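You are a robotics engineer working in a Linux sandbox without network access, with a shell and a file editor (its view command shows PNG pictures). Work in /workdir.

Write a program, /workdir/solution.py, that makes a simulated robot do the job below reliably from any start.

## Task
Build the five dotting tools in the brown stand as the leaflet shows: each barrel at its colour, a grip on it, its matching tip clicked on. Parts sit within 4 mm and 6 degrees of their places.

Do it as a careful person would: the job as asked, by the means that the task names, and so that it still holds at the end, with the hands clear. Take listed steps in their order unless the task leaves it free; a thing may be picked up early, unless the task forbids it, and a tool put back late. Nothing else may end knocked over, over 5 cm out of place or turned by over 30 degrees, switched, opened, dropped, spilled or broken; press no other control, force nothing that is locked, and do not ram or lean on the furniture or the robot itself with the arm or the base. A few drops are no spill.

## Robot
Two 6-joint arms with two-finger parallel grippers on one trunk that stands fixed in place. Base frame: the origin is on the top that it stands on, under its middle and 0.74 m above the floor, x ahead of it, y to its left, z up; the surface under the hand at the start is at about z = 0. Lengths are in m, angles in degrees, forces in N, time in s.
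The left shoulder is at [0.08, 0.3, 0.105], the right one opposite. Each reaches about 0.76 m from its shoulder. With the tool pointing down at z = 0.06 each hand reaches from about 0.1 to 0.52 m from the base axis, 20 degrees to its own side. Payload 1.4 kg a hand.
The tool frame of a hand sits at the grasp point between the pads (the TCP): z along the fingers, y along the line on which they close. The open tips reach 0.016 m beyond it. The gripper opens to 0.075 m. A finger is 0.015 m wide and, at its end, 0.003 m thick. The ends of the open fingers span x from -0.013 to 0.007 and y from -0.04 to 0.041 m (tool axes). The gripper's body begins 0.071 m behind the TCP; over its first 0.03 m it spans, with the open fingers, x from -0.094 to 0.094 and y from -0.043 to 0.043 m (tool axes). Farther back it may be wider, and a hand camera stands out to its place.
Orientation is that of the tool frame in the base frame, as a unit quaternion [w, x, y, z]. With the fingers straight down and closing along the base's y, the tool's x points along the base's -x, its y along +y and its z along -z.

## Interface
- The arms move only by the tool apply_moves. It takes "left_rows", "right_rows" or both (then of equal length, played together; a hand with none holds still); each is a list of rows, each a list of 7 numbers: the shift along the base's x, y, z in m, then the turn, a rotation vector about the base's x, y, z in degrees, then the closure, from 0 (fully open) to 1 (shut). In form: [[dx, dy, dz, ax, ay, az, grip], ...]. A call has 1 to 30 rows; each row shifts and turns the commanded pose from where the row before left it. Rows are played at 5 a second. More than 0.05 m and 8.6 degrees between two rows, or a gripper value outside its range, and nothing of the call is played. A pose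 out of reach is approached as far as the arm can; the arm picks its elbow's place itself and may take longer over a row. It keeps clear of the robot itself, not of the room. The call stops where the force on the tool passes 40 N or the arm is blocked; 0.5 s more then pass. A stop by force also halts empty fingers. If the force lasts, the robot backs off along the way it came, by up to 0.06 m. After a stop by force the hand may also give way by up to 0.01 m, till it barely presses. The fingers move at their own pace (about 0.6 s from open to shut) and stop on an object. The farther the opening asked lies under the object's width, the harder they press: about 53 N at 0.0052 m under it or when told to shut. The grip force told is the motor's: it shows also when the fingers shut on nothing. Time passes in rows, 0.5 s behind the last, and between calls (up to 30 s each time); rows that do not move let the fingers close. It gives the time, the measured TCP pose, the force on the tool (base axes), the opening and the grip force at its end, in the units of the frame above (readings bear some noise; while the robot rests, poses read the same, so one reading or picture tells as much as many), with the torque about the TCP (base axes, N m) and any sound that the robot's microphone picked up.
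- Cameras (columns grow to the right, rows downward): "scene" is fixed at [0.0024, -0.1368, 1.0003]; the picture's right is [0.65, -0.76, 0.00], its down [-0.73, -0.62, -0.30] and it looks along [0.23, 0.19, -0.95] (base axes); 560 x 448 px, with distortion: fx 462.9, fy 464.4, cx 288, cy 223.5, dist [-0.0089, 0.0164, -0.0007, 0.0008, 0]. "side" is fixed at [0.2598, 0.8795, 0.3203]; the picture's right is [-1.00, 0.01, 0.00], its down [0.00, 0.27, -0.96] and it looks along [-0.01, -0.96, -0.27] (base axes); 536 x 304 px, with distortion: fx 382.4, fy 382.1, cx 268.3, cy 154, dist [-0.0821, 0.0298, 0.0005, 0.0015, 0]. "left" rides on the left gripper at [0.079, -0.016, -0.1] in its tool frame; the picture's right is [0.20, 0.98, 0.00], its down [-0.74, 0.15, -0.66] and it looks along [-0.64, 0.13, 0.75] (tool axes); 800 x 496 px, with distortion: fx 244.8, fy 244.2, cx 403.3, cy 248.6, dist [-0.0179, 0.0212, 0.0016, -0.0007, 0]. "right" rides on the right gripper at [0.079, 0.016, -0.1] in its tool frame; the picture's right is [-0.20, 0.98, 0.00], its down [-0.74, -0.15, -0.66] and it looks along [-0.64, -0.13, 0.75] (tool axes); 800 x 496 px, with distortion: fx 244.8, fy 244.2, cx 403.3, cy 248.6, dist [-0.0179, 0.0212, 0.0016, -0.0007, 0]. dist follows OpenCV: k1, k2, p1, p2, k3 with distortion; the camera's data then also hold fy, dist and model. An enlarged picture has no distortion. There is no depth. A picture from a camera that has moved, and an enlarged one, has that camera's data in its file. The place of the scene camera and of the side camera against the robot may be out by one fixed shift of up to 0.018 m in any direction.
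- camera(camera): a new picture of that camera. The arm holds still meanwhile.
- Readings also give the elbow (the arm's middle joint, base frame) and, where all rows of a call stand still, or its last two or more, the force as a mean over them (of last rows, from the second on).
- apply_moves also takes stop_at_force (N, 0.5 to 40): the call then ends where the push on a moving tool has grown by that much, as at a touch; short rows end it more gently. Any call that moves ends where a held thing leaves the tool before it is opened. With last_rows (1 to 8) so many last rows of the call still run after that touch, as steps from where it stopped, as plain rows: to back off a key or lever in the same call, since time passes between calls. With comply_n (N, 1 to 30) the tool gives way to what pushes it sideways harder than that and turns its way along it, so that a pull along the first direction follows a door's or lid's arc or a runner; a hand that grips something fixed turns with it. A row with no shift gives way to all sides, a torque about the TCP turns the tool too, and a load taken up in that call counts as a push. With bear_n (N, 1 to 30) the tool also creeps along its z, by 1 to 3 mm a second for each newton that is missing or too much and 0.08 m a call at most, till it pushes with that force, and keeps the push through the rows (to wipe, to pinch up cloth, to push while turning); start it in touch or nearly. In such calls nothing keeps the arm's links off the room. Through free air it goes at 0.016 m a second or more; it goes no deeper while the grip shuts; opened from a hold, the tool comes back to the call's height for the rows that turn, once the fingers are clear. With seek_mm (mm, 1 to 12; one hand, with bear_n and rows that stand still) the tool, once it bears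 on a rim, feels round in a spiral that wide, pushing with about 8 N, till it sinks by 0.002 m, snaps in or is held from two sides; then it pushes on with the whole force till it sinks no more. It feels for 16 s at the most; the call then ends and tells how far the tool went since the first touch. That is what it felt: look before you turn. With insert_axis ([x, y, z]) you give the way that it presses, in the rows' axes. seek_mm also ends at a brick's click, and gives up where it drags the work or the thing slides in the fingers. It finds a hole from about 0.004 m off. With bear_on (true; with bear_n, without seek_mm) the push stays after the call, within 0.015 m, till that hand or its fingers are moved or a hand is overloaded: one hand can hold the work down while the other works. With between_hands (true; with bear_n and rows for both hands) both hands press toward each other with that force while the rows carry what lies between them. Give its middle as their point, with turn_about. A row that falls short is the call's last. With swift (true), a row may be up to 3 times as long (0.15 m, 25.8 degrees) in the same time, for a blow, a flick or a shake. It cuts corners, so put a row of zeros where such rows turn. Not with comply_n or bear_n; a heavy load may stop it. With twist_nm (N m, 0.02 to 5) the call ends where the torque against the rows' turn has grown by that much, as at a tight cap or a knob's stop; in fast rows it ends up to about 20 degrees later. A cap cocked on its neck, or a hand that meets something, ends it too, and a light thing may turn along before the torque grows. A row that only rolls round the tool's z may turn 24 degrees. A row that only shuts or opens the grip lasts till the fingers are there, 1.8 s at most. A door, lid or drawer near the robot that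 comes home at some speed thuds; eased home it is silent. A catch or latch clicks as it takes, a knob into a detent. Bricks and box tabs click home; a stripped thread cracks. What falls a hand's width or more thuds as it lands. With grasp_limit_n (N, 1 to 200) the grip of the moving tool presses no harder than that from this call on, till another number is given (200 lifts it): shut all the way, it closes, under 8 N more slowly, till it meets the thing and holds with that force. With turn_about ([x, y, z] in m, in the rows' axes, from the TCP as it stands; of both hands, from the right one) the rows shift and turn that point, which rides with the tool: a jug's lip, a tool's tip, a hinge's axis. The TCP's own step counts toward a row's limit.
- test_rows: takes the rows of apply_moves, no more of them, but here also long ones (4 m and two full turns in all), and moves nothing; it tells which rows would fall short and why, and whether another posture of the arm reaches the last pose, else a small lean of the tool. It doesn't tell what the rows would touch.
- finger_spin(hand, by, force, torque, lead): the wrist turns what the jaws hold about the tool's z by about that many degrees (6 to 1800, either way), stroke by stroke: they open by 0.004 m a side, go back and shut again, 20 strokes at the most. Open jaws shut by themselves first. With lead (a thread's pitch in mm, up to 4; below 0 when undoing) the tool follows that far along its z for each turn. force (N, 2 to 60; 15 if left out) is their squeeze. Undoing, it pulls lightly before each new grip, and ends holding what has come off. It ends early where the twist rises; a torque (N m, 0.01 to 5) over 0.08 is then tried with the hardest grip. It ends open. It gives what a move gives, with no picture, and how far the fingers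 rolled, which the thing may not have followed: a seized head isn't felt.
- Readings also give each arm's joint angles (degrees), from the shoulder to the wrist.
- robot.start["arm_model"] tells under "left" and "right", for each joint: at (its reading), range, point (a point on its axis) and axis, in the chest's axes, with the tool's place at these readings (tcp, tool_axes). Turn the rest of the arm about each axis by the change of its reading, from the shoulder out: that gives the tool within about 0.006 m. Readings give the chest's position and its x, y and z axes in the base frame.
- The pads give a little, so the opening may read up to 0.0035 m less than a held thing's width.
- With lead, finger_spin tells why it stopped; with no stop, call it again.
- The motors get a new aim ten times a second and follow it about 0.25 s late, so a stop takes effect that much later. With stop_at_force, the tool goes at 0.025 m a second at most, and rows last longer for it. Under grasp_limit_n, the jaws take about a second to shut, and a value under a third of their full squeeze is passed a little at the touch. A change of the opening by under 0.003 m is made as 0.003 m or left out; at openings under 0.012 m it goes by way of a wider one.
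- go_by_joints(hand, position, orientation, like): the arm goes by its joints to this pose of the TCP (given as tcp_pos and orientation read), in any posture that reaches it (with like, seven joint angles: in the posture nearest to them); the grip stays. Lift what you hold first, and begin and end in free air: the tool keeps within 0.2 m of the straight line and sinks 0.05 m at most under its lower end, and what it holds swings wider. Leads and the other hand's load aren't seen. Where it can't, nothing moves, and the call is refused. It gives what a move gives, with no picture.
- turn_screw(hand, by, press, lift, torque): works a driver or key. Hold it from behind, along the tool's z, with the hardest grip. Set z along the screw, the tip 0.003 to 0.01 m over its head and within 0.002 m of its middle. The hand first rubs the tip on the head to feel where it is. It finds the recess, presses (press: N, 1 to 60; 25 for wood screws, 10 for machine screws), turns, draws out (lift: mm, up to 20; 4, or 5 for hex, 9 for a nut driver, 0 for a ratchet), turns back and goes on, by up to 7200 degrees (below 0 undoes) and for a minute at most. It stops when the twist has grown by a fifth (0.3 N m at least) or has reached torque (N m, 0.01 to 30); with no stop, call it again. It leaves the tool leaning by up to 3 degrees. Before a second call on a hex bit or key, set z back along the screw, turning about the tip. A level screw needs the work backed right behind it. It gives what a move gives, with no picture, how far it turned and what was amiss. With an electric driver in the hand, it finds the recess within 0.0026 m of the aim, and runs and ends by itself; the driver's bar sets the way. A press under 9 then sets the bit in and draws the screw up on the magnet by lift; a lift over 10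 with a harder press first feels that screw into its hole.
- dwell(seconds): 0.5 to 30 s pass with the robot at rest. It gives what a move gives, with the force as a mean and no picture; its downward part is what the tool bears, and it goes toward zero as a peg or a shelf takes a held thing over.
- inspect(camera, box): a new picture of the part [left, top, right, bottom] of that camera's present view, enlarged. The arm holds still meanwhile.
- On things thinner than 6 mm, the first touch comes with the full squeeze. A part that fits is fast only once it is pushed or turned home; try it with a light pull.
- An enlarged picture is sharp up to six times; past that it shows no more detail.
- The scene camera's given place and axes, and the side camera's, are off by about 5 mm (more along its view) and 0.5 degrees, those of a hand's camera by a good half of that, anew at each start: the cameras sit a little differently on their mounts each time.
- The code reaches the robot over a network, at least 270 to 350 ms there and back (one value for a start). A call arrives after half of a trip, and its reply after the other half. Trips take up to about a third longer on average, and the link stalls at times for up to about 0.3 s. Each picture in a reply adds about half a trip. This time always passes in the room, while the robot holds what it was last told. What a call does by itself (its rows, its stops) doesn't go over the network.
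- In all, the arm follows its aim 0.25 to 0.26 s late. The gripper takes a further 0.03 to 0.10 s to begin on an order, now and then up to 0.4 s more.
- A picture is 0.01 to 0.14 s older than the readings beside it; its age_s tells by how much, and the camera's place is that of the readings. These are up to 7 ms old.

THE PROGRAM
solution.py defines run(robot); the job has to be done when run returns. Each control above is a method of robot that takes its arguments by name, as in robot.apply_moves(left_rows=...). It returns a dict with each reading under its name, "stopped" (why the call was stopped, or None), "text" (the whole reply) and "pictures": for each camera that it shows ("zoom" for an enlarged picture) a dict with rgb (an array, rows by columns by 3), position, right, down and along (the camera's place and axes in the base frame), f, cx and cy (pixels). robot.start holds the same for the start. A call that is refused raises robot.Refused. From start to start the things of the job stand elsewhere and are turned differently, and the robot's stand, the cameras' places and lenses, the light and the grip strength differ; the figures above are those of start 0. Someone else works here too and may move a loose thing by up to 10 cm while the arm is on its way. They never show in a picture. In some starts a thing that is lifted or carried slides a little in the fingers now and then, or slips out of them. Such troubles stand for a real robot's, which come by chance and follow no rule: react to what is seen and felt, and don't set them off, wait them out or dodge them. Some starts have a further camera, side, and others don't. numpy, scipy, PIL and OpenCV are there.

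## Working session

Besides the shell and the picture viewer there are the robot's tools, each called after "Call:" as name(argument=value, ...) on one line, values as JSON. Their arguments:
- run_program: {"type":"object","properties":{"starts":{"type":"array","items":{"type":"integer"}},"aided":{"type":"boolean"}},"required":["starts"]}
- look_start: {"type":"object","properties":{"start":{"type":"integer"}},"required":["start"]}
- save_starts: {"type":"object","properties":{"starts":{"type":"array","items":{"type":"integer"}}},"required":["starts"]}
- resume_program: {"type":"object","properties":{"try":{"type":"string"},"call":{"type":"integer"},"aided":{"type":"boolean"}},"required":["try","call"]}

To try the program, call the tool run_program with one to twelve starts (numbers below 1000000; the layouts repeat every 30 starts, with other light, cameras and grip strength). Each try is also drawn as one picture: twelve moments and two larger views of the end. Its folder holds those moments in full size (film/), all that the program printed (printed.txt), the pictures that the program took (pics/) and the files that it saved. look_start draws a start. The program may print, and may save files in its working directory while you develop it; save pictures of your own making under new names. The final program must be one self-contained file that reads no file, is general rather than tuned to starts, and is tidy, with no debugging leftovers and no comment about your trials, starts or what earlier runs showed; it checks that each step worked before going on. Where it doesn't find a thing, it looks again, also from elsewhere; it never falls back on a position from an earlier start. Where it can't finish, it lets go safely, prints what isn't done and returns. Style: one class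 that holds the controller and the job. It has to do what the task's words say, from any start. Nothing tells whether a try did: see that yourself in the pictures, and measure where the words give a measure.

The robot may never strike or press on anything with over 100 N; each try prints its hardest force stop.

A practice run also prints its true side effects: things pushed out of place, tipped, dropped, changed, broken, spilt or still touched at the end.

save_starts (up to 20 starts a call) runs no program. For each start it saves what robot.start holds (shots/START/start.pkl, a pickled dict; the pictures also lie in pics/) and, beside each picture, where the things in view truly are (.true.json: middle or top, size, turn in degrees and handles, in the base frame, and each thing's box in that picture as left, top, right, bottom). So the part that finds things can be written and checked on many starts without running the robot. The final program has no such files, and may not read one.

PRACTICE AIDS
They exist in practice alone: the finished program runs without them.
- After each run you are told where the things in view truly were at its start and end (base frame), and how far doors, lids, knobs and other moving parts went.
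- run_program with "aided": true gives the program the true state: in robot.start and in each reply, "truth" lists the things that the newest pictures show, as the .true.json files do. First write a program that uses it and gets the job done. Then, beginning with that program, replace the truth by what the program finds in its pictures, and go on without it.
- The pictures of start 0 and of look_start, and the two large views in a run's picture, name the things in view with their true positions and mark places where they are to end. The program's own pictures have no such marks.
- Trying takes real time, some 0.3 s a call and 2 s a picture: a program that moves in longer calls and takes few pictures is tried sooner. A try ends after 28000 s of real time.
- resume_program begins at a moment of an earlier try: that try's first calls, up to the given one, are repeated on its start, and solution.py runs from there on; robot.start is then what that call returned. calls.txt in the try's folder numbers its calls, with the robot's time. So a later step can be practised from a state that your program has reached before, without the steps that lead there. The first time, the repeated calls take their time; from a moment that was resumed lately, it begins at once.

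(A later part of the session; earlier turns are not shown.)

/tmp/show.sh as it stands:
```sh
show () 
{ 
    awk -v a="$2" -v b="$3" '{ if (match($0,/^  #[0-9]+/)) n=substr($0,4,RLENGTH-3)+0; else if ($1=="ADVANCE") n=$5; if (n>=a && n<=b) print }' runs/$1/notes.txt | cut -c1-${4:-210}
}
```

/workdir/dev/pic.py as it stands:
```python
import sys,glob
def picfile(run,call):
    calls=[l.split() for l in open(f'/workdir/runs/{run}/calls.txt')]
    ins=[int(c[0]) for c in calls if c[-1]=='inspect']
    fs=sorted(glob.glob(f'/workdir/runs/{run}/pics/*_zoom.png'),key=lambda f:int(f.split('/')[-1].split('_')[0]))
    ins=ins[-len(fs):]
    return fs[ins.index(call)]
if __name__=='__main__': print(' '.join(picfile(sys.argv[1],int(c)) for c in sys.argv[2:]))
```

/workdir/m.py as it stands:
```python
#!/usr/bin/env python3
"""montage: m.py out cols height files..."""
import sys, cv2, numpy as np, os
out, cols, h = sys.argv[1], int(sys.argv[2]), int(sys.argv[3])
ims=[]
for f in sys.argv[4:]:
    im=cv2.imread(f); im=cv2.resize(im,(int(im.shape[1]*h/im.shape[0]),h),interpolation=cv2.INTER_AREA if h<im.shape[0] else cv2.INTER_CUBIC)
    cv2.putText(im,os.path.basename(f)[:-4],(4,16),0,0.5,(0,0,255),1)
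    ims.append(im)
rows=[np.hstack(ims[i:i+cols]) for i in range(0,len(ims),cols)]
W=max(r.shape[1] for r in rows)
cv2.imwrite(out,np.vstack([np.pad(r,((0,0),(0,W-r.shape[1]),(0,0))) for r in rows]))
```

```bash
cd /workdir && . /tmp/show.sh; show 026_start18 641 656 230 | grep -v "fit[0-9]" ; echo; show 026_start18 800 816 230 | grep -v "fit[0-9]"; echo;  show 026_start18 1070 1087 230 | grep -v "fit[0-9]"; echo; show 026_start23 700 728 230 | grep -v "fit[0-9]"
```

```text
  #642 t=1360.2 l n=1 d=[0. 0. 0.] w=[0. 0. 0.] g=0.00  p [224.2  49.3 158.7] dr [0. 0. 0.] F [-0.1, 0.2, -1.6] o 0.0749 0.2   
  #643 t=1364.2 r n=15 d=[  11.4 -392.    39.9] w=[-27.   20.3 -48.6] g=0.84  p [ 329.5 -331.4  230.5] dr [-29.4  21.4 -46. ] F [0.8, 0.8, -1.5] o 0.012 0.1   
  #644 t=1367.8 l n=13 d=[ 60.   13.2 -59.7] w=[-11.1  17.2  65.2] g=0.00  p [284.8  63.4  99.2] dr [-9.8 11.2 66.4] F [-3.0, 3.1, -1.4] o 0.0749 0.0   
  detect pic 645 ret:0.96 whg:0.97 whg:1.00 grb:0.91 pub:0.96 grt:0.66 blt:1.00 put:0.92 yet:0.99
    truly red ball tip [ 53.  37. -35.] tilt 103 yaw -133.0
ADVANCE tip red call 645
TAKE left red tip [311.33  42.2   15.44] [ 0.73  0.65 -0.21] cost 2.9 grasp pitch 90 STAGED TIGHT 0.0 20
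  #646 t=1374.5 l n=1 d=[0. 0. 0.] w=[0. 0. 0.] g=0.73  p [283.3  64.5  99.1] dr [-0.   0.4  0.4] F [0.8, -1.3, 1.6] o 0.0204 1.2   
  #647 t=1379.9 l n=22 d=[ 32.1 -16.5 -13.3] w=[-13.9   1.6 147.2] g=0.73  p [311.5  51.5  86.9] dr [  8.1  -2.4 146.4] F [0.9, 0.2, 1.0] o 0.0204 1.0   
  detect pic 648 ret:0.96 whg:0.97 whg:1.00 grb:0.91 pub:0.96 grt:0.65 blt:1.00 put:0.92 yet:0.99
    truly red ball tip [ 82.  32. -35.] tilt 103 yaw 2.0
  #649 t=1383.1 l n=3 d=[  4.1  -3.6 -36. ] w=[-1.2 -1.1  1.1] g=0.73 {'stop_at_force': 15} p [309.6  51.1  84. ] dr [-0.  -0.   0.7] F [-1.0, 0.9, 1.3] o 0.0202 0.1 stopped in row 2 (left hand): the force on the tool changed by a
SETBACK 650 the red tip is not where it was
  #651 t=1388.6 l n=17 d=[-49.5  68.1  88.2] w=[ 35.1 -35.  -94.5] g=0.73  p [261.3 117.5 170.6] dr [  11.6  -29.8 -101. ] F [-0.1, -0.1, -1.2] o 0.0202 0.2   
  #652 t=1392.7 l n=16 d=[-36.1 -27.8 -20.6] w=[  44.     2.8 -110.8] g=0.73  p [226.   90.4 150.4] dr [  43.9    2.8 -110.9] F [-0.5, -1.3, 1.5] o 0.0202 0.1   
  #654 t=1395.0 l n=1 d=[0. 0. 0.] w=[0. 0. 0.] g=0.00  p [225.   90.4 149.8] dr [ 0.   0.  -0.2] F [-0.1, 1.3, -1.3] o 0.0749 0.0   
  #655 t=1396.9 l n=4 d=[ 14.2 -12.5 -34.5] w=[ 0.4 -0.5 20.5] g=0.00  p [239.   78.6 116. ] dr [ 0.4 -0.7 20.2] F [-0.8, 2.5, -0.6] o 0.0749 0.0   
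  detect pic 656 whg:0.97 whg:1.00 grb:0.91 pub:0.93 grt:0.78 blt:1.00 put:0.92 yet:0.99
    truly red ball tip [ 82.  32. -35.] tilt 103 yaw 2.0
ADVANCE tip red call 656

ADVANCE tip yellow call 800
TAKE left yellow tip [308.79 216.54  21.21] [ 0. -0.  1.] cost 1.29 grasp pitch 40 direct
  #801 t=1746.9 l n=16 d=[-12.6  -1.3 -18.8] w=[ 13.4 -77.5 -66.3] g=0.65  p [306.4 221.   77.9] dr [ 23.7 -70.2 -70.1] F [1.2, 0.1, 0.6] o 0.0257 0.2   
  detect pic 802 yet:0.90 grt:0.60 whg:0.99 whg:0.97 whg:1.00 grb:0.83 pub:0.95 blt:1.00 put:0.92
  #803 t=1751.6 l n=3 d=[  1.   -1.2 -35.8] w=[ 0.4 -0.1 -0.3] g=0.65 {'stop_at_force': 15} p [306.4 219.8  42.6] dr [ 0.5 -0.3 -0.7] F [0.4, 0.7, 1.0] o 0.0257 0.0   
  #805 t=1754.0 l n=3 d=[  2.3  -0.5 -21.5] w=[-0.2  0.2  0.3] g=0.65 {'stop_at_force': 12} p [308.9 219.4  20.9] dr [-0.1  0.2  0.3] F [0.2, 1.1, 1.6] o 0.0257 0.0   
  #806 t=1755.3 l n=1 d=[0. 0. 0.] w=[0. 0. 0.] g=1.00  p [308.9 219.5  20.8] dr [0. 0. 0.] F [-0.1, 0.5, -0.4] o 0.0127 59.4   
  #807 t=1757.0 l n=4 d=[-0.1  0.  55. ] w=[-0. -0. -0.] g=1.00  p [309.6 218.7  75.1] dr [ 0.  -0.  -0.1] F [-0.7, -0.5, -1.2] o 0.0127 60.4   
  in hand: pitch 39.1 depth 4.1 (5.0) height 9.5 (10.5)
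ADVANCE tip yellow call 808
  #809 t=1760.7 l n=9 d=[   7.5 -142.6   88.1] w=[  1.7  -1.5 -23.1] g=0.74  p [316.6  77.2 164.2] dr [ -0.5  -1.1 -22.9] F [-0.8, 2.0, -1.7] o 0.0197 0.0  {'heard': 'thud'} 
DROP yellow tip row 8 of 10 at [311.87  72.26 169.37]
  #810 t=1761.9 l n=1 d=[0. 0. 0.] w=[0. 0. 0.] g=1.00  p [316.5  77.3 163.7] dr [-0.   0.   0.1] F [-0.3, 0.4, 1.2] o 0.0 45.7   
SETBACK 810 the yellow tip slipped out of the fingers
  #811 t=1763.2 l n=1 d=[0. 0. 0.] w=[0. 0. 0.] g=0.84  p [316.5  77.3 163.7] dr [ 0.  -0.  -0.1] F [0.7, -0.7, 0.0] o 0.012 0.0   
  #812 t=1768.2 l n=20 d=[-93.4  -9.    7.3] w=[  72.4  -17.4 -121.1] g=0.84  p [223.1  68.7 170.1] dr [  65.6  -23.5 -123.3] F [0.0, 1.8, -0.9] o 0.012 0.1   
  #814 t=1770.6 l n=1 d=[0. 0. 0.] w=[0. 0. 0.] g=0.00  p [223.1  68.7 170.6] dr [-0.1  0.  -0.2] F [0.2, -0.2, -0.5] o 0.0749 0.0   
  #815 t=1774.2 l n=13 d=[ 94.9  21.2 -59.4] w=[-15.6  18.   86.6] g=0.00  p [318.2  89.4 112. ] dr [-15.1  16.5  86.6] F [-2.7, 3.1, -1.2] o 0.0749 0.1   
  detect pic 816 yet:0.99 ret:0.99 grt:0.60 whg:0.99 whg:0.97 whg:1.00 grb:0.83 pub:0.95 blt:1.00 put:0.92
    truly yellow ball tip [141.  94. -35.] tilt 103 yaw -99.0
ADVANCE tip yellow call 816
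TAKE right yellow tip [397.62 103.7   15.26] [ 0.93 -0.22 -0.29] cost 3.93 grasp pitch 118 STAGED

  #1071 t=2355.0 l n=1 d=[0. 0. 0.] w=[0. 0. 0.] g=0.00  p [233.6  93.9 173.8] dr [0.  0.1 0. ] F [-0.2, -1.0, 0.0] o 0.0749 0.0   
  #1072 t=2358.1 l n=10 d=[121.9  45.  -48.2] w=[-4.9  2.4 32.2] g=0.00  p [355.5 139.1 126.3] dr [-0.3 -0.3 32.3] F [0.0, -1.0, 0.7] o 0.0749 0.1   
  detect pic 1073 grb:0.96 blt:0.98 whg:0.86 ret:1.00 whg:1.00 put:0.98
ADVANCE barrel green call 1073
TAKE left green barrel [422.23 160.6   14.58] [ 0.91 -0.42  0.01] cost 1.06 grasp pitch 90 STAGED
  #1074 t=2362.5 l n=1 d=[0. 0. 0.] w=[0. 0. 0.] g=0.73  p [355.8 139.4 127.6] dr [ 0.1 -0.7  0.2] F [1.2, -0.1, 1.0] o 0.0199 0.0   
  #1075 t=2367.9 l n=21 d=[ 39.9  37.8 -43.8] w=[-51.6  15.6 114.3] g=0.73  p [395.8 177.2  82.5] dr [-29.1  -2.  122. ] F [-0.4, -0.2, 0.1] o 0.0199 0.0   
  detect pic 1076 grb:0.90 blt:0.92 whg:0.86 ret:0.93 whg:1.00 put:0.98
  REPLAN
ADVANCE barrel green call 1076
SETBACK 1076 no hand can get at a barrel for the green tool
  #1077 t=2379.9 l n=25 d=[-193.8 -138.    79.3] w=[  34.8  -38.3 -155.7] g=0.73  p [202.2  38.5 160.5] dr [  23.4   -5.7 -160.9] F [0.7, -1.4, 0.1] o 0.0199 0.0   
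  #1079 t=2386.8 l n=26 d=[130.9 290.1  55.5] w=[-60.8  -1.2 177.6] g=0.73  p [331.9 328.8 216.3] dr [  66.6   -2.8 -159.3] F [-0.6, -0.6, -1.4] o 0.0199 0.0   
  #1080 t=2392.1 r n=21 d=[-48.9 105.3 -24. ] w=[-107.3  -31.    78.7] g=0.73  p [224.5  59.3 158.7] dr [-98.  -47.4  81.3] F [-0.2, 3.3, 0.9] o 0.0204 0.0   
  #1082 t=2398.6 r n=24 d=[ 105.  -391.6   70.8] w=[  63.9   -4.5 -160. ] g=0.73  p [ 329.5 -332.8  229.1] dr [  76.7   -0.7 -153.9] F [0.5, 0.4, -0.1] o 0.0204 0.1   
  #1083 t=2403.9 l n=22 d=[ -90.7 -181.6  -47.9] w=[  55.5   15.3 -150.7] g=0.73  p [241.6 147.2 168.8] dr [  60.    12.8 -148.7] F [0.8, -0.3, -0.3] o 0.0199 0.1   
  #1085 t=2406.5 l n=1 d=[0. 0. 0.] w=[0. 0. 0.] g=0.00  p [241.8 147.7 168.5] dr [ 0.2 -0.2 -0.1] F [1.0, -0.2, 0.2] o 0.0749 0.1   
  #1086 t=2409.8 l n=11 d=[140.7  20.4 -39. ] w=[-15.6  10.8  56.9] g=0.00  p [381.8 168.7 129.7] dr [-10.8   9.8  57.5] F [-2.6, 1.3, -1.2] o 0.0749 0.1   
  detect pic 1087 grb:0.96 blt:0.92 whg:0.86 ret:0.89 whg:1.00 put:0.98
ADVANCE barrel green call 1087
SETBACK 1087 no hand can get at a barrel for the green tool

  #700 t=1268.9 l n=16 d=[-138.3  121.2    9.6] w=[-43.9  40.6  77.1] g=1.00  p [314.4 284.3  92.3] dr [-35.8  33.   84.1] F [1.0, 0.0, 0.7] o 0.0295 50.0   
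  #701 t=1270.5 l n=4 d=[  1.2   0.7 -45.3] w=[-0.1  0.2 -0. ] g=1.00  p [316.  284.5  47.1] dr [-0.1 -0.1  0.1] F [0.1, 0.6, 1.8] o 0.0295 49.8   
  #702 t=1272.2 l n=4 d=[ -0.3   0.5 -12.1] w=[-0.   0.2 -0.1] g=1.00 {'stop_at_force': 10} p [315.9 286.3  35.1] dr [-0.2  0.4  0.1] F [0.4, -0.3, -0.1] o 0.0295 50.1   
  #703 t=1273.4 l n=1 d=[0. 0. 0.] w=[0. 0. 0.] g=0.44  p [315.7 285.9  34.6] dr [0.2 0.2 0.1] F [-0.9, -0.5, 0.6] o 0.0425 0.0   
  #704 t=1275.0 l n=4 d=[-0.5 -0.1 55. ] w=[-0.  0.  0.] g=0.44  p [314.4 286.   89. ] dr [-0.1  0.2 -0.1] F [-0.7, 0.3, -1.2] o 0.0425 0.0   
ADVANCE grip purple call 704
TAKE left white grip [314.49 280.58  15.72] [-1. -0.  0.] cost 3.01 grasp pitch 80 direct
  #705 t=1276.8 l n=1 d=[0. 0. 0.] w=[0. 0. 0.] g=0.65  p [314.8 286.1  89.4] dr [ 0.  -0.2  0.1] F [-0.3, 0.4, -0.3] o 0.0263 0.0   
  #706 t=1280.3 l n=13 d=[ 7.7 -5.6 -6.9] w=[  4.7  -1.3 -90.2] g=0.65  p [323.3 280.2  82.1] dr [  3.1  -2.7 -90.1] F [-3.0, 1.0, -1.2] o 0.0263 0.1   
  detect pic 707 whg:0.93 yet:0.89 blt:0.71 ret:0.66 put:0.97 grt:0.66
  #708 t=1283.5 l n=3 d=[ -1.6   2.4 -34.8] w=[-0.  -0.2  0.8] g=0.65 {'stop_at_force': 15} p [320.1 283.   48.5] dr [-0.1 -0.1  0.5] F [-0.4, -1.2, 0.5] o 0.0263 0.1   
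  #710 t=1285.8 l n=3 d=[  2.3   0.8 -23.4] w=[-0.   2.1  0.8] g=0.65 {'stop_at_force': 12} p [323.5 283.9  25.5] dr [0.  2.  0.7] F [-1.5, 0.0, 4.0] o 0.0263 0.1   
  #711 t=1287.1 l n=1 d=[0. 0. 0.] w=[0. 0. 0.] g=1.00  p [323.4 284.3  25.6] dr [ 0.3  0.1 -0.1] F [-2.0, 0.4, 1.6] o 0.013 49.7   
  #712 t=1288.7 l n=4 d=[-0.6  0.  55. ] w=[-0.  0.  0.] g=1.00  p [323.5 284.6  78.8] dr [ 0.  -0.   0.1] F [0.6, -0.4, -1.0] o 0.013 50.2   
  in hand: pitch 81.9 depth 4.3 (5.0) height 21.8 (20.0)
ADVANCE grip purple call 713
  #714 t=1294.6 l n=22 d=[ -74.9 -265.6   99.9] w=[-11.3 -90.6 -47. ] g=1.00  p [249.1  16.8 176.4] dr [-25.7 -91.  -24.9] F [0.5, -0.3, -0.1] o 0.013 50.7   
  #715 t=1296.0 r n=1 d=[0. 0. 0.] w=[0. 0. 0.] g=0.00  p [ 330.7 -332.5  219.5] dr [0. 0. 0.] F [-0.5, -0.2, 0.9] o 0.0749 0.0   
  #716 t=1299.2 r n=11 d=[-34.3 272.  -31.2] w=[  8.6 -21.9  44.5] g=0.00  p [300.  -60.7 188.1] dr [  8.9 -23.6  43.7] F [0.4, -0.8, 1.4] o 0.0749 0.1   
  >> off [ 1.49 -2.79 53.95] tilt [-1.35  0.48] seat [260.84  16.29  92.67] [0.05 0.01] sup [[0.88, 0.0], [0.96, 0.0]] sd [0.61 0.33 0.27]
  >> off [ 0.35 -6.38 53.97] tilt [-1.35  0.56] seat [262.16  19.76  92.67] [ 0.03 -0.02] sup [[0.87, 0.02], [0.94, 0.0]] sd [0.67 0.36 0.3 ]
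SETBACK 720 the grip and its seat on the purple tool were not made out
  #721 t=1305.7 l n=14 d=[ 82.8 314.   47.2] w=[14.5 44.5 38. ] g=1.00  p [333.  331.6 226.4] dr [14.9 49.1 29.5] F [-1.5, -0.5, -2.7] o 0.013 50.4   
  #722 t=1311.0 r n=22 d=[-82.2  95.3 -29.1] w=[-95.7 -37.6 117.4] g=0.00  p [216.3  35.5 157.9] dr [-86.7 -48.8 119.3] F [0.6, -1.3, -0.6] o 0.0749 0.1   
  #724 t=1314.7 l n=7 d=[  -9.1  -52.6 -143.4] w=[-0.4 39.  -1.1] g=1.00  p [323.4 280.1  82.1] dr [-0.6 39.1 -0.2] F [-2.6, 1.1, -1.7] o 0.013 49.7   
  #725 t=1316.1 l n=3 d=[  1.1  -0.8 -41.8] w=[ 0.3 -0.3 -0.1] g=1.00  p [324.3 279.4  42.6] dr [ 0.2 -0.3 -0. ] F [-1.0, 0.0, 1.2] o 0.013 49.9   
  #726 t=1317.7 l n=4 d=[  0.3  -0.1 -14.3] w=[ 0.1  0.  -0.1] g=1.00 {'stop_at_force': 10} p [323.9 278.7  28.1] dr [-0.   0.1 -0. ] F [-0.3, 0.7, 0.7] o 0.013 50.3   
  #727 t=1318.9 l n=1 d=[0. 0. 0.] w=[0. 0. 0.] g=0.65  p [324.  278.8  27.8] dr [ 0.1  0.2 -0.1] F [-1.7, 0.3, -0.2] o 0.0259 0.0   
  #728 t=1320.6 l n=4 d=[-0.6  0.  55. ] w=[-0.  0.  0.] g=0.65  p [322.6 279.8  81.3] dr [ 0.4 -0.1  0.2] F [-0.2, 0.2, -1.0] o 0.0259 0.0   
ADVANCE grip purple call 728
TAKE left white grip [313.61 278.81  15.43] [ 1.  0. -0.] cost 3.09 grasp pitch 80 direct
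```

```bash
cd /workdir && ls runs/026_start18 | grep -v "fit\|pkl"; head -c 900 runs/026_start18/log.jsonl; echo; . /tmp/show.sh; show 026_start23 680 700 200 | grep -v "fit[0-9]"
```

```text
calls.txt
film
film.png
notes.txt
pics
printed.txt
solution.py

  #681 t=1225.5 l n=1 d=[0. 0. 0.] w=[0. 0. 0.] g=0.00  p [392.6 119.6  85.8] dr [ 0.1 -0.1 -0.2] F [-1.5, 0.9, -1.3] o 0.0745 0.1   
  #682 t=1228.2 l n=9 d=[-7.2 42.5 36.5] w=[-14.9  17.3  56.4] g=0.00  p [387.1 162.6 120.4] dr [-13.9  17.   56. ] F [-1.0, -0.3, -1.1] o 0.0745 0.1   
  detect pic 683 whg:0.70 whg:0.73 yet:0.89 blt:0.71 ret:0.68 put:0.97 grt:0.74
    truly white ribbed grip [125.  11. -33.] tilt 90 yaw -80.0
    truly white ribbed grip [196.  60. -41.] tilt 90 yaw 179.0
  REPLAN
ADVANCE grip purple call 683
TAKE left white grip [385.96 121.18  15.6 ] [ 0.98  0.22 -0.  ] cost 3.74 grasp pitch 90 direct
  #684 t=1233.8 l n=1 d=[0. 0. 0.] w=[0. 0. 0.] g=0.65  p [386.7 162.9 121. ] dr [-0.1  0.1  0.4] F [-0.7, 0.4, -0.5] o 0.0263 0.0   
  #685 t=1236.4 l n=9 d=[  5.  -42.3 -36.3] w=[ 14.7 -16.4 -54. ] g=0.65  p [389.3 119.8  85.5] dr [ 13.9 -15.9 -53.8] F [-3.7, 2.3, -1.4] o 0.0263 0.0   
  detect pic 686 whg:0.73 yet:0.89 blt:0.71 ret:0.68 put:0.97 grt:0.74
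    truly white ribbed grip [125.  11. -33.] tilt 90 yaw -80.0
    truly white ribbed grip [196.  60. -41.] tilt 90 yaw 179.0
  #687 t=1239.0 l n=1 d=[0. 0. 0.] w=[0. 0. 0.] g=0.00  p [389.5 120.4  84.5] dr [-0.1 -0.2 -0.2] F [2.7, -1.3, 0.9] o 0.0749 0.0   
  #688 t=1241.7 l n=9 d=[-5.2 48.2  4.7] w=[-19.7  23.9  50.1] g=0.00  p [386.4 168.5  89. ] dr [-19.1  23.8  49.8] F [-1.3, 0.7, -0.3] o 0.0749 0.1   
  detect pic 689 whg:0.73 yet:0.89 blt:0.71 ret:0.66 put:0.97 grt:0.66
    truly white ribbed grip [125.  11. -33.] tilt 90 yaw -80.0
    truly white ribbed grip [196.  60. -41.] tilt 90 yaw 179.0
  REPLAN
ADVANCE grip purple call 689
TAKE left white grip [455.35 167.74   7.51] [ 0.04  1.   -0.06] cost 4.42 grasp pitch 90 STAGED TIGHT 1.0 36
  #690 t=1250.1 l n=1 d=[0. 0. 0.] w=[0. 0. 0.] g=0.52  p [385.5 168.4  88.6] dr [0.1 0.1 0.3] F [1.5, 0.0, 0.2] o 0.036 0.1   
  #691 t=1254.2 l n=16 d=[70.5 -1.5 -9.3] w=[ 29.2 -58.6 -55.6] g=0.52  p [455.8 166.1  79.1] dr [ 30.  -55.6 -57.8] F [0.0, 0.1, 0.7] o 0.036 0.0   
  detect pic 692 whg:0.82 yet:0.89 blt:0.71 ret:0.66 put:0.97 grt:0.66
    truly white ribbed grip [125.  11. -33.] tilt 90 yaw -80.0
    truly white ribbed grip [196.  60. -41.] tilt 90 yaw 179.0
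  #693 t=1257.5 l n=3 d=[ -2.3   1.1 -35.7] w=[ 4.4 -0.3  2.8] g=0.52 {'stop_at_force': 15} p [452.1 167.9  43.5] dr [ 4.2 -0.3  2.3] F [-2.7, 1.5, -1.0] o 0.036 0.1   
  #695 t=1259.7 l n=3 d=[  0.5  -3.3 -17.3] w=[ 0.4 -0.   1.2] g=0.52 {'stop_at_force': 12} p [453.  166.   26.7] dr [0.6 0.2 1.2] F [-3.7, 1.8, 1.0] o 0.036 0.0   
  #696 t=1260.7 l n=1 d=[-0.4 -1.4 -0.5] w=[-0.2 -0.2 -0.1] g=0.52 {'stop_at_force': 12} p [452.4 165.4  25.7] dr [ 0.2  0.  -0.2] F [0.6, 0.4, -0.3] o 0.036 0.1   
  #697 t=1262.0 l n=1 d=[0. 0. 0.] w=[0. 0. 0.] g=1.00  p [452.3 165.2  24.8] dr [-0.2 -0.3  0.2] F [1.2, 0.0, 0.2] o 0.0295 49.8   
  #698 t=1263.6 l n=4 d=[-0.6  0.3 54.9] w=[0. 0. 0.] g=1.00  p [453.6 163.7  80.4] dr [-0.3 -0.2  0. ] F [-0.8, 0.3, -2.1] o 0.0295 49.3   
  in hand: pitch 90.3 depth -2.3 (5.0) height 15.7 (15.0)
  #700 t=1268.9 l n=16 d=[-138.3  121.2    9.6] w=[-43.9  40.6  77.1] g=1.00  p [314.4 284.3  92.3] dr [-35.8  33.   84.1] F [1.0, 0.0, 0.7] o 0.0295 50.0   head: cannot open 'runs/026_start18/log.jsonl' for reading: No such file or directory
```

```bash
cd /workdir && ls runs/026_start23/pics | sed -n 200,206p; ls runs/026_start23/pics | grep -c true; python3 m.py v/a.png 3 290 $(python3 dev/pic.py 026_start23 683 686 689 692 699) $(python3 dev/pic.py 026_start18 645 648 650 653)
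```

```text
1128_zoom.png
1130_zoom.json
1130_zoom.png
1133_zoom.json
1133_zoom.png
1135_zoom.json
1135_zoom.png
0
```

View /workdir/v/a.png

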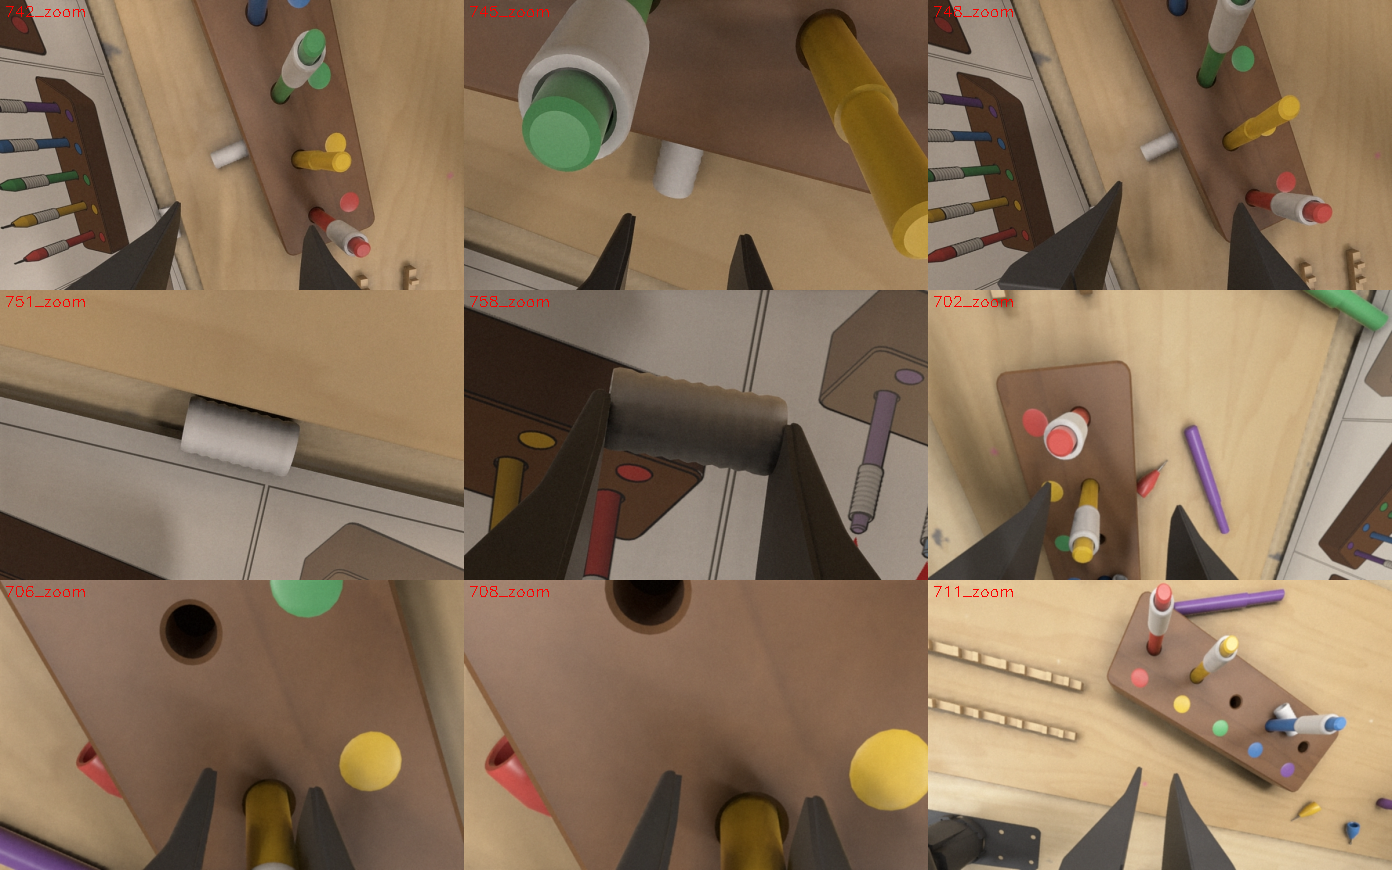

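```bash
cd /workdir && . /tmp/show.sh; show 026_start23 608 682 175 | grep -v "fit[0-9].*grip\|truly" | sed 's/ dr \[[^]]*\]//' | cut -c1-170
```

```text
  #608 t=1079.8 r n=3 d=[ 0.   0.  -6.4] w=[0. 0. 0.] g=1.00  p [263.   49.5 153.3] F [-0.6, 0.2, -0.1] o 0.013 49.9   
  >> off [ 0.38 -0.25 34.7 ] tilt [-0.44  0.22] seat [264.08  63.3   92.39] [ 1.14 -0.18] sup [[0.9, 0.9], [0.82, 0.88]] sd [0.21 0.39 0.11]
  #611 t=1082.8 r n=3 d=[  0.    0.1 -14. ] w=[0. 0. 0.] g=1.00 {'stop_at_force': 10} p [263.2  50.5 139.3] F [0.2, 0.4, 1.5] o 0.013 50.3   
  #612 t=1084.2 r n=3 d=[  0.    0.1 -14. ] w=[0. 0. 0.] g=1.00 {'stop_at_force': 10} p [263.2  49.8 125.4] F [-0.6, 0.0, 0.5] o 0.013 50.0   
  #613 t=1085.5 r n=2 d=[ 0.   0.  -6.8] w=[0. 0. 0.] g=1.00 {'stop_at_force': 10} p [262.4  50.6 118.7] F [-0.5, 0.3, 0.5] o 0.013 49.7   
  #614 t=1086.7 r n=1 d=[0. 0. 0.] w=[0. 0. 0.] g=0.65  p [262.9  50.8 117.4] F [1.1, 1.0, 1.0] o 0.0259 0.1   
  #615 t=1088.4 r n=4 d=[-0.2 -0.3 55. ] w=[-0.  0.  0.] g=0.65  p [262.5  51.6 171.8] F [-0.4, -0.3, -2.1] o 0.0259 0.1   
  >> off [ 0.15  0.35 -0.2 ] tilt [ 0.23 -0.09] seat [262.38  64.88  92.25] [ 0.4  -0.09] sup [[0.9, 0.98], [0.88, 0.82]] sd [0.14 0.26 0.2 ]
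ADVANCE grip purple call 617
TAKE left white grip [361.49 125.15  16.28] [-0.93  0.37  0.05] cost 3.77 grasp pitch 90 direct
  #618 t=1092.8 l n=1 d=[0. 0. 0.] w=[0. 0. 0.] g=0.65  p [296.1 154.6 180.3] F [0.1, 1.2, 0.1] o 0.0263 0.1   
  #619 t=1095.5 l n=9 d=[ 73.8 -34.7 -95.8] w=[23.9 52.6  3.5] g=0.65  p [372.9 121.8  85.7] F [-1.4, 1.3, 0.4] o 0.0263 0.1   
  detect pic 620 whg:0.87 whg:0.84 yet:0.89 blt:0.87 ret:1.00 put:0.97 grt:0.95
  #621 t=1099.0 l n=3 d=[ -2.6  -2.1 -36.2] w=[-0.   0.2  0.3] g=0.65 {'stop_at_force': 15} p [370.2 121.3  49.1] F [-0.1, -0.5, 0.7] o 0.0263 0.1   
SETBACK 622 the white grip is not where it was
  #623 t=1101.3 l n=4 d=[-0.6  0.4 54.9] w=[0. 0. 0.] g=0.65  p [369.9 121.9 103.2] F [-0.7, 0.3, -1.4] o 0.0263 0.1   
  #624 t=1105.2 r n=15 d=[  69.9 -381.4   46.9] w=[-10.5  14.3 -68.5] g=0.65  p [ 331.1 -332.6  218.6] F [-0.6, 0.9, -1.9] o 0.0259 0.1   
  #625 t=1107.0 l n=5 d=[-83.2 -29.9  55.3] w=[-1.5 -3.5 15.9] g=0.65  p [286.9  88.8 158.3] F [2.1, -1.0, 0.7] o 0.0263 0.0   
    fit119 pics [626] ['stand'] support [[1.0]] [ 0.06  0.01 -0.39] [-0.01  0.   -0.15] 0.4s
  #627 t=1109.3 l n=1 d=[0. 0. 0.] w=[0. 0. 0.] g=0.00  p [286.3  89.  159. ] F [-0.2, -0.8, -0.2] o 0.0749 0.1   
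  #628 t=1112.2 l n=10 d=[106.5  55.9 -38.1] w=[-9.9 19.4 62.2] g=0.00  p [392.  144.5 121. ] F [-2.4, 0.4, -0.6] o 0.0749 0.1   
  detect pic 629 whg:0.96 yet:0.89 blt:0.87 ret:1.00 put:0.97 grt:0.95
ADVANCE grip purple call 629
TAKE left white grip [337.81 132.46  15.62] [0.71 0.7  0.01] cost 2.7 grasp pitch 60 direct
  #630 t=1116.7 l n=1 d=[0. 0. 0.] w=[0. 0. 0.] g=0.65  p [392.1 144.3 121.3] F [-0.7, 0.8, -0.8] o 0.0263 0.0   
  #631 t=1118.4 l n=4 d=[-46.1  -5.1 -37.4] w=[ -8.4   7.  -12.9] g=0.65  p [346.7 139.3  84.4] F [1.2, 0.8, -0.1] o 0.0263 0.0   
  detect pic 632 whg:0.96 yet:0.89 blt:0.87 ret:1.00 put:0.97 grt:0.95
  #633 t=1121.9 l n=3 d=[ -0.3  -0.1 -35.5] w=[-0.2 -0.1 -0.2] g=0.65 {'stop_at_force': 15} p [345.1 139.4  49. ] F [0.4, 0.2, 0.3] o 0.0263 0.0   
  #635 t=1124.2 l n=3 d=[  0.9  -0.5 -22.5] w=[ 0.   0.1 -0.4] g=0.65 {'stop_at_force': 12} p [346.  139.3  27.8] F [-0.4, -0.5, 1.0] o 0.0263 0.0   
  #636 t=1125.3 l n=1 d=[ 0.  -0.4 -1.3] w=[ 0.   0.  -0.1] g=0.65 {'stop_at_force': 12} p [345.9 138.5  26.4] F [-1.3, 0.5, 1.9] o 0.0263 0.4   
  #637 t=1126.5 l n=1 d=[0. 0. 0.] w=[0. 0. 0.] g=1.00  p [344.8 139.1  26.4] F [0.1, 0.3, 2.6] o 0.013 50.1   
  #638 t=1128.1 l n=4 d=[-0.6  0.1 55. ] w=[-0.  0.  0.] g=1.00  p [347.2 138.1  78.2] F [-1.3, 0.7, -1.7] o 0.013 49.4   
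  in hand: pitch 58.6 depth 2.9 (3.5) height 19.7 (20.0)
ADVANCE grip purple call 639
  #640 t=1131.3 l n=8 d=[-35.  -56.1  27.2] w=[  2.8 -40.2 -37.8] g=0.73  p [311.8  83.6 106.5] F [1.8, -1.1, 0.4] o 0.0202 0.1   
DROP white grip row 7 of 19 at [310.89  86.43 103.07]
  #641 t=1132.6 l n=1 d=[0. 0. 0.] w=[0. 0. 0.] g=1.00  p [311.6  83.3 106.4] F [0.5, 0.4, -0.2] o 0.0 38.0   
SETBACK 641 the white grip slipped out of the fingers
  #642 t=1134.0 l n=1 d=[0. 0. 0.] w=[0. 0. 0.] g=0.84  p [312.   83.9 106.9] F [-0.5, -0.8, 0.4] o 0.0119 0.0   
  #643 t=1140.7 l n=28 d=[-115.8  -59.6   39. ] w=[  85.1  -36.5 -170.2] g=0.84  p [197.1  23.4 145.5] F [0.5, 0.5, 0.6] o 0.0119 0.1   
    fit122 pics [644] ['stand'] support [[0.86]] [ 0.08 -0.44  0.65] [ 0.2   0.13 -0.12] 0.3s
  #645 t=1143.1 l n=1 d=[0. 0. 0.] w=[0. 0. 0.] g=0.00  p [197.3  23.5 145.5] F [0.3, -0.4, -0.3] o 0.0749 0.1   
  #646 t=1146.2 l n=10 d=[ 13.7  93.  -53.8] w=[ 0.5 -1.4 47.7] g=0.00  p [210.  115.2  91.5] F [-1.1, 2.4, -0.4] o 0.0749 0.1   
  detect pic 647 whg:0.90 yet:0.89 blt:0.87 ret:1.00 put:0.97 grt:0.95
ADVANCE grip purple call 647
TAKE left white grip [329.79  95.42  16.24] [ 0.95  0.3  -0.05] cost 4.23 grasp pitch 80 direct
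  #648 t=1150.9 l n=1 d=[0. 0. 0.] w=[0. 0. 0.] g=0.65  p [209.3 116.4  91.4] F [-0.6, 0.1, 0.3] o 0.0266 0.1   
  #649 t=1158.2 l n=28 d=[127.7 -20.7  -7.2] w=[-33.9  52.8 153.5] g=0.65  p [336.4  96.7  85.8] F [-2.2, -0.2, -0.3] o 0.0266 0.0   
  detect pic 650 whg:0.94 yet:0.89 blt:0.87 ret:1.00 put:0.97 grt:0.95
  #651 t=1161.6 l n=3 d=[ -0.3  -0.5 -36.5] w=[-0.   0.7  0.8] g=0.65 {'stop_at_force': 15} p [334.6  95.9  49.8] F [0.0, -0.4, 0.8] o 0.0266 0.0   
  #653 t=1163.9 l n=3 d=[  1.4  -0.3 -23.4] w=[-0.3  0.5 -0.2] g=0.65 {'stop_at_force': 12} p [337.9  95.5  26.7] F [-0.1, -0.9, 4.8] o 0.0266 0.1   
  #654 t=1164.9 l n=1 d=[-1.9  0.1 -0.3] w=[-0.   0.2 -0.3] g=0.65 {'stop_at_force': 12} p [337.6  95.5  26.8] F [-1.3, 1.2, 1.8] o 0.0266 0.0   
  #655 t=1166.2 l n=1 d=[0. 0. 0.] w=[0. 0. 0.] g=1.00  p [335.8  97.   26.8] F [2.6, -0.4, 3.7] o 0.013 50.3   
  #656 t=1167.8 l n=4 d=[-0.6  0.3 55. ] w=[0. 0. 0.] g=1.00  p [335.6  96.3  78.3] F [0.4, 0.6, -1.0] o 0.013 50.5   
  in hand: pitch 78.7 depth 4.1 (5.0) height 21.0 (20.0)
ADVANCE grip purple call 657
  #658 t=1172.2 l n=14 d=[  4.2 -33.9 104.9] w=[  6.4 -78.6 -33. ] g=0.73  p [338.9  64.4 183.1] F [1.5, -2.2, 1.0] o 0.0198 0.1  {'heard': 'thud'} 
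DROP white grip row 13 of 18 at [339.64  67.64 176.82]
  #659 t=1173.4 l n=1 d=[0. 0. 0.] w=[0. 0. 0.] g=1.00  p [339.7  64.8 183.1] F [-0.3, -0.4, -0.3] o 0.0 38.7   
SETBACK 659 the white grip slipped out of the fingers
  #660 t=1174.6 l n=1 d=[0. 0. 0.] w=[0. 0. 0.] g=0.84  p [339.6  64.7 183.1] F [0.0, -0.1, -0.2] o 0.0119 0.1   
  #661 t=1180.6 l n=25 d=[-121.6   10.9  -28.7] w=[ 121.6   11.7 -113.4] g=0.84  p [219.1  72.1 155.9] F [0.1, 2.0, -1.7] o 0.0119 0.1   
    fit125 pics [662] ['stand'] support [[0.97]] [0.13 0.01 0.41] [-0.    0.04 -0.05] 0.2s
  #663 t=1182.9 l n=1 d=[0. 0. 0.] w=[0. 0. 0.] g=0.00  p [218.   71.8 155.1] F [0.2, 0.2, 0.5] o 0.0749 0.1   
  #664 t=1185.7 l n=9 d=[ 71.9 -19.6 -22.6] w=[ 2.6 -6.7 28.4] g=0.00  p [290.   52.5 131.6] F [-1.2, 0.3, 0.7] o 0.0749 0.1   
  detect pic 665 whg:0.85 yet:0.89 blt:0.87 ret:1.00 put:0.97 grt:0.95
ADVANCE grip purple call 665
TAKE left white grip [351.62 106.89  16.11] [ 0.99 -0.1   0.04] cost 4.27 grasp pitch 80 direct
  #666 t=1190.0 l n=1 d=[0. 0. 0.] w=[0. 0. 0.] g=0.65  p [292.3  54.2 133.2] F [-0.4, -2.5, 1.8] o 0.0259 0.1   
  #667 t=1195.5 l n=23 d=[ 66.   50.1 -48.4] w=[-44.2  25.4 138.5] g=0.65  p [355.1  97.6  84.5] F [-3.0, -0.2, -0.6] o 0.0263 0.6   
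  detect pic 668 yet:0.89 blt:0.87 ret:1.00 put:0.97 grt:0.95
  #669 t=1199.0 l n=1 d=[0. 0. 0.] w=[0. 0. 0.] g=0.00  p [355.5 102.7  84. ] F [1.5, -1.0, 0.2] o 0.0749 0.1   
  #670 t=1201.3 l n=7 d=[14.2  3.6 10.2] w=[-1.7  6.7 39.2] g=0.00  p [370.9 107.2  93.5] F [2.1, -0.5, 0.0] o 0.0749 0.0   
  detect pic 671 whg:0.73 whg:0.72 yet:0.89 blt:0.87 ret:1.00 put:0.97 grt:0.95
  REPLAN
ADVANCE grip purple call 671
TAKE left white grip [386.47 120.17  15.56] [0.99 0.17 0.  ] cost 3.74 grasp pitch 90 direct
  #672 t=1206.8 l n=1 d=[0. 0. 0.] w=[0. 0. 0.] g=0.65  p [370.7 107.   93.4] F [-0.4, 0.0, 0.4] o 0.0263 0.1   
  #673 t=1208.7 l n=5 d=[21.5 12.3 -8.7] w=[  5.  -13.1 -23.5] g=0.65  p [391.9 119.   83.3] F [0.7, 0.4, -0.7] o 0.0263 0.1   
  detect pic 674 whg:0.73 yet:0.89 blt:0.87 ret:1.00 put:0.97 grt:0.95
  #675 t=1211.4 l n=1 d=[0. 0. 0.] w=[0. 0. 0.] g=0.00  p [393.  118.9  84.1] F [-0.7, -0.5, 0.0] o 0.0749 0.1   
  #676 t=1214.3 l n=10 d=[ 0.7 34.4 43.2] w=[-17.3  19.7  57.9] g=0.00  p [392.6 153.8 128. ] F [-1.8, 1.1, -0.7] o 0.0749 0.0   
  detect pic 677 whg:0.83 whg:0.73 yet:0.89 blt:0.71 ret:0.59 put:0.97 grt:0.80
  REPLAN
ADVANCE grip purple call 677
TAKE left white grip [387.05 121.1   15.62] [0.98 0.18 0.  ] cost 3.74 grasp pitch 90 direct
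  #678 t=1219.9 l n=1 d=[0. 0. 0.] w=[0. 0. 0.] g=0.65  p [392.6 153.9 128.5] F [-1.2, 0.0, -0.7] o 0.0263 0.1   
  #679 t=1222.7 l n=10 d=[  0.2 -33.7 -43.7] w=[ 17.6 -19.9 -57.4] g=0.65  p [392.2 119.4  85.7] F [-2.5, 1.2, -0.7] o 0.0263 0.1   
  detect pic 680 whg:0.73 yet:0.89 blt:0.71 ret:0.59 put:0.97 grt:0.80
  #681 t=1225.5 l n=1 d=[0. 0. 0.] w=[0. 0. 0.] g=0.00  p [392.6 119.6  85.8] F [-1.5, 0.9, -1.3] o 0.0745 0.1   
  #682 t=1228.2 l n=9 d=[-7.2 42.5 36.5] w=[-14.9  17.3  56.4] g=0.00  p [387.1 162.6 120.4] F [-1.0, -0.3, -1.1] o 0.0745 0.1   
  detect pic 683 whg:0.70 whg:0.73 yet:0.89 blt:0.71 ret:0.68 put:0.97 grt:0.74
  REPLAN
```

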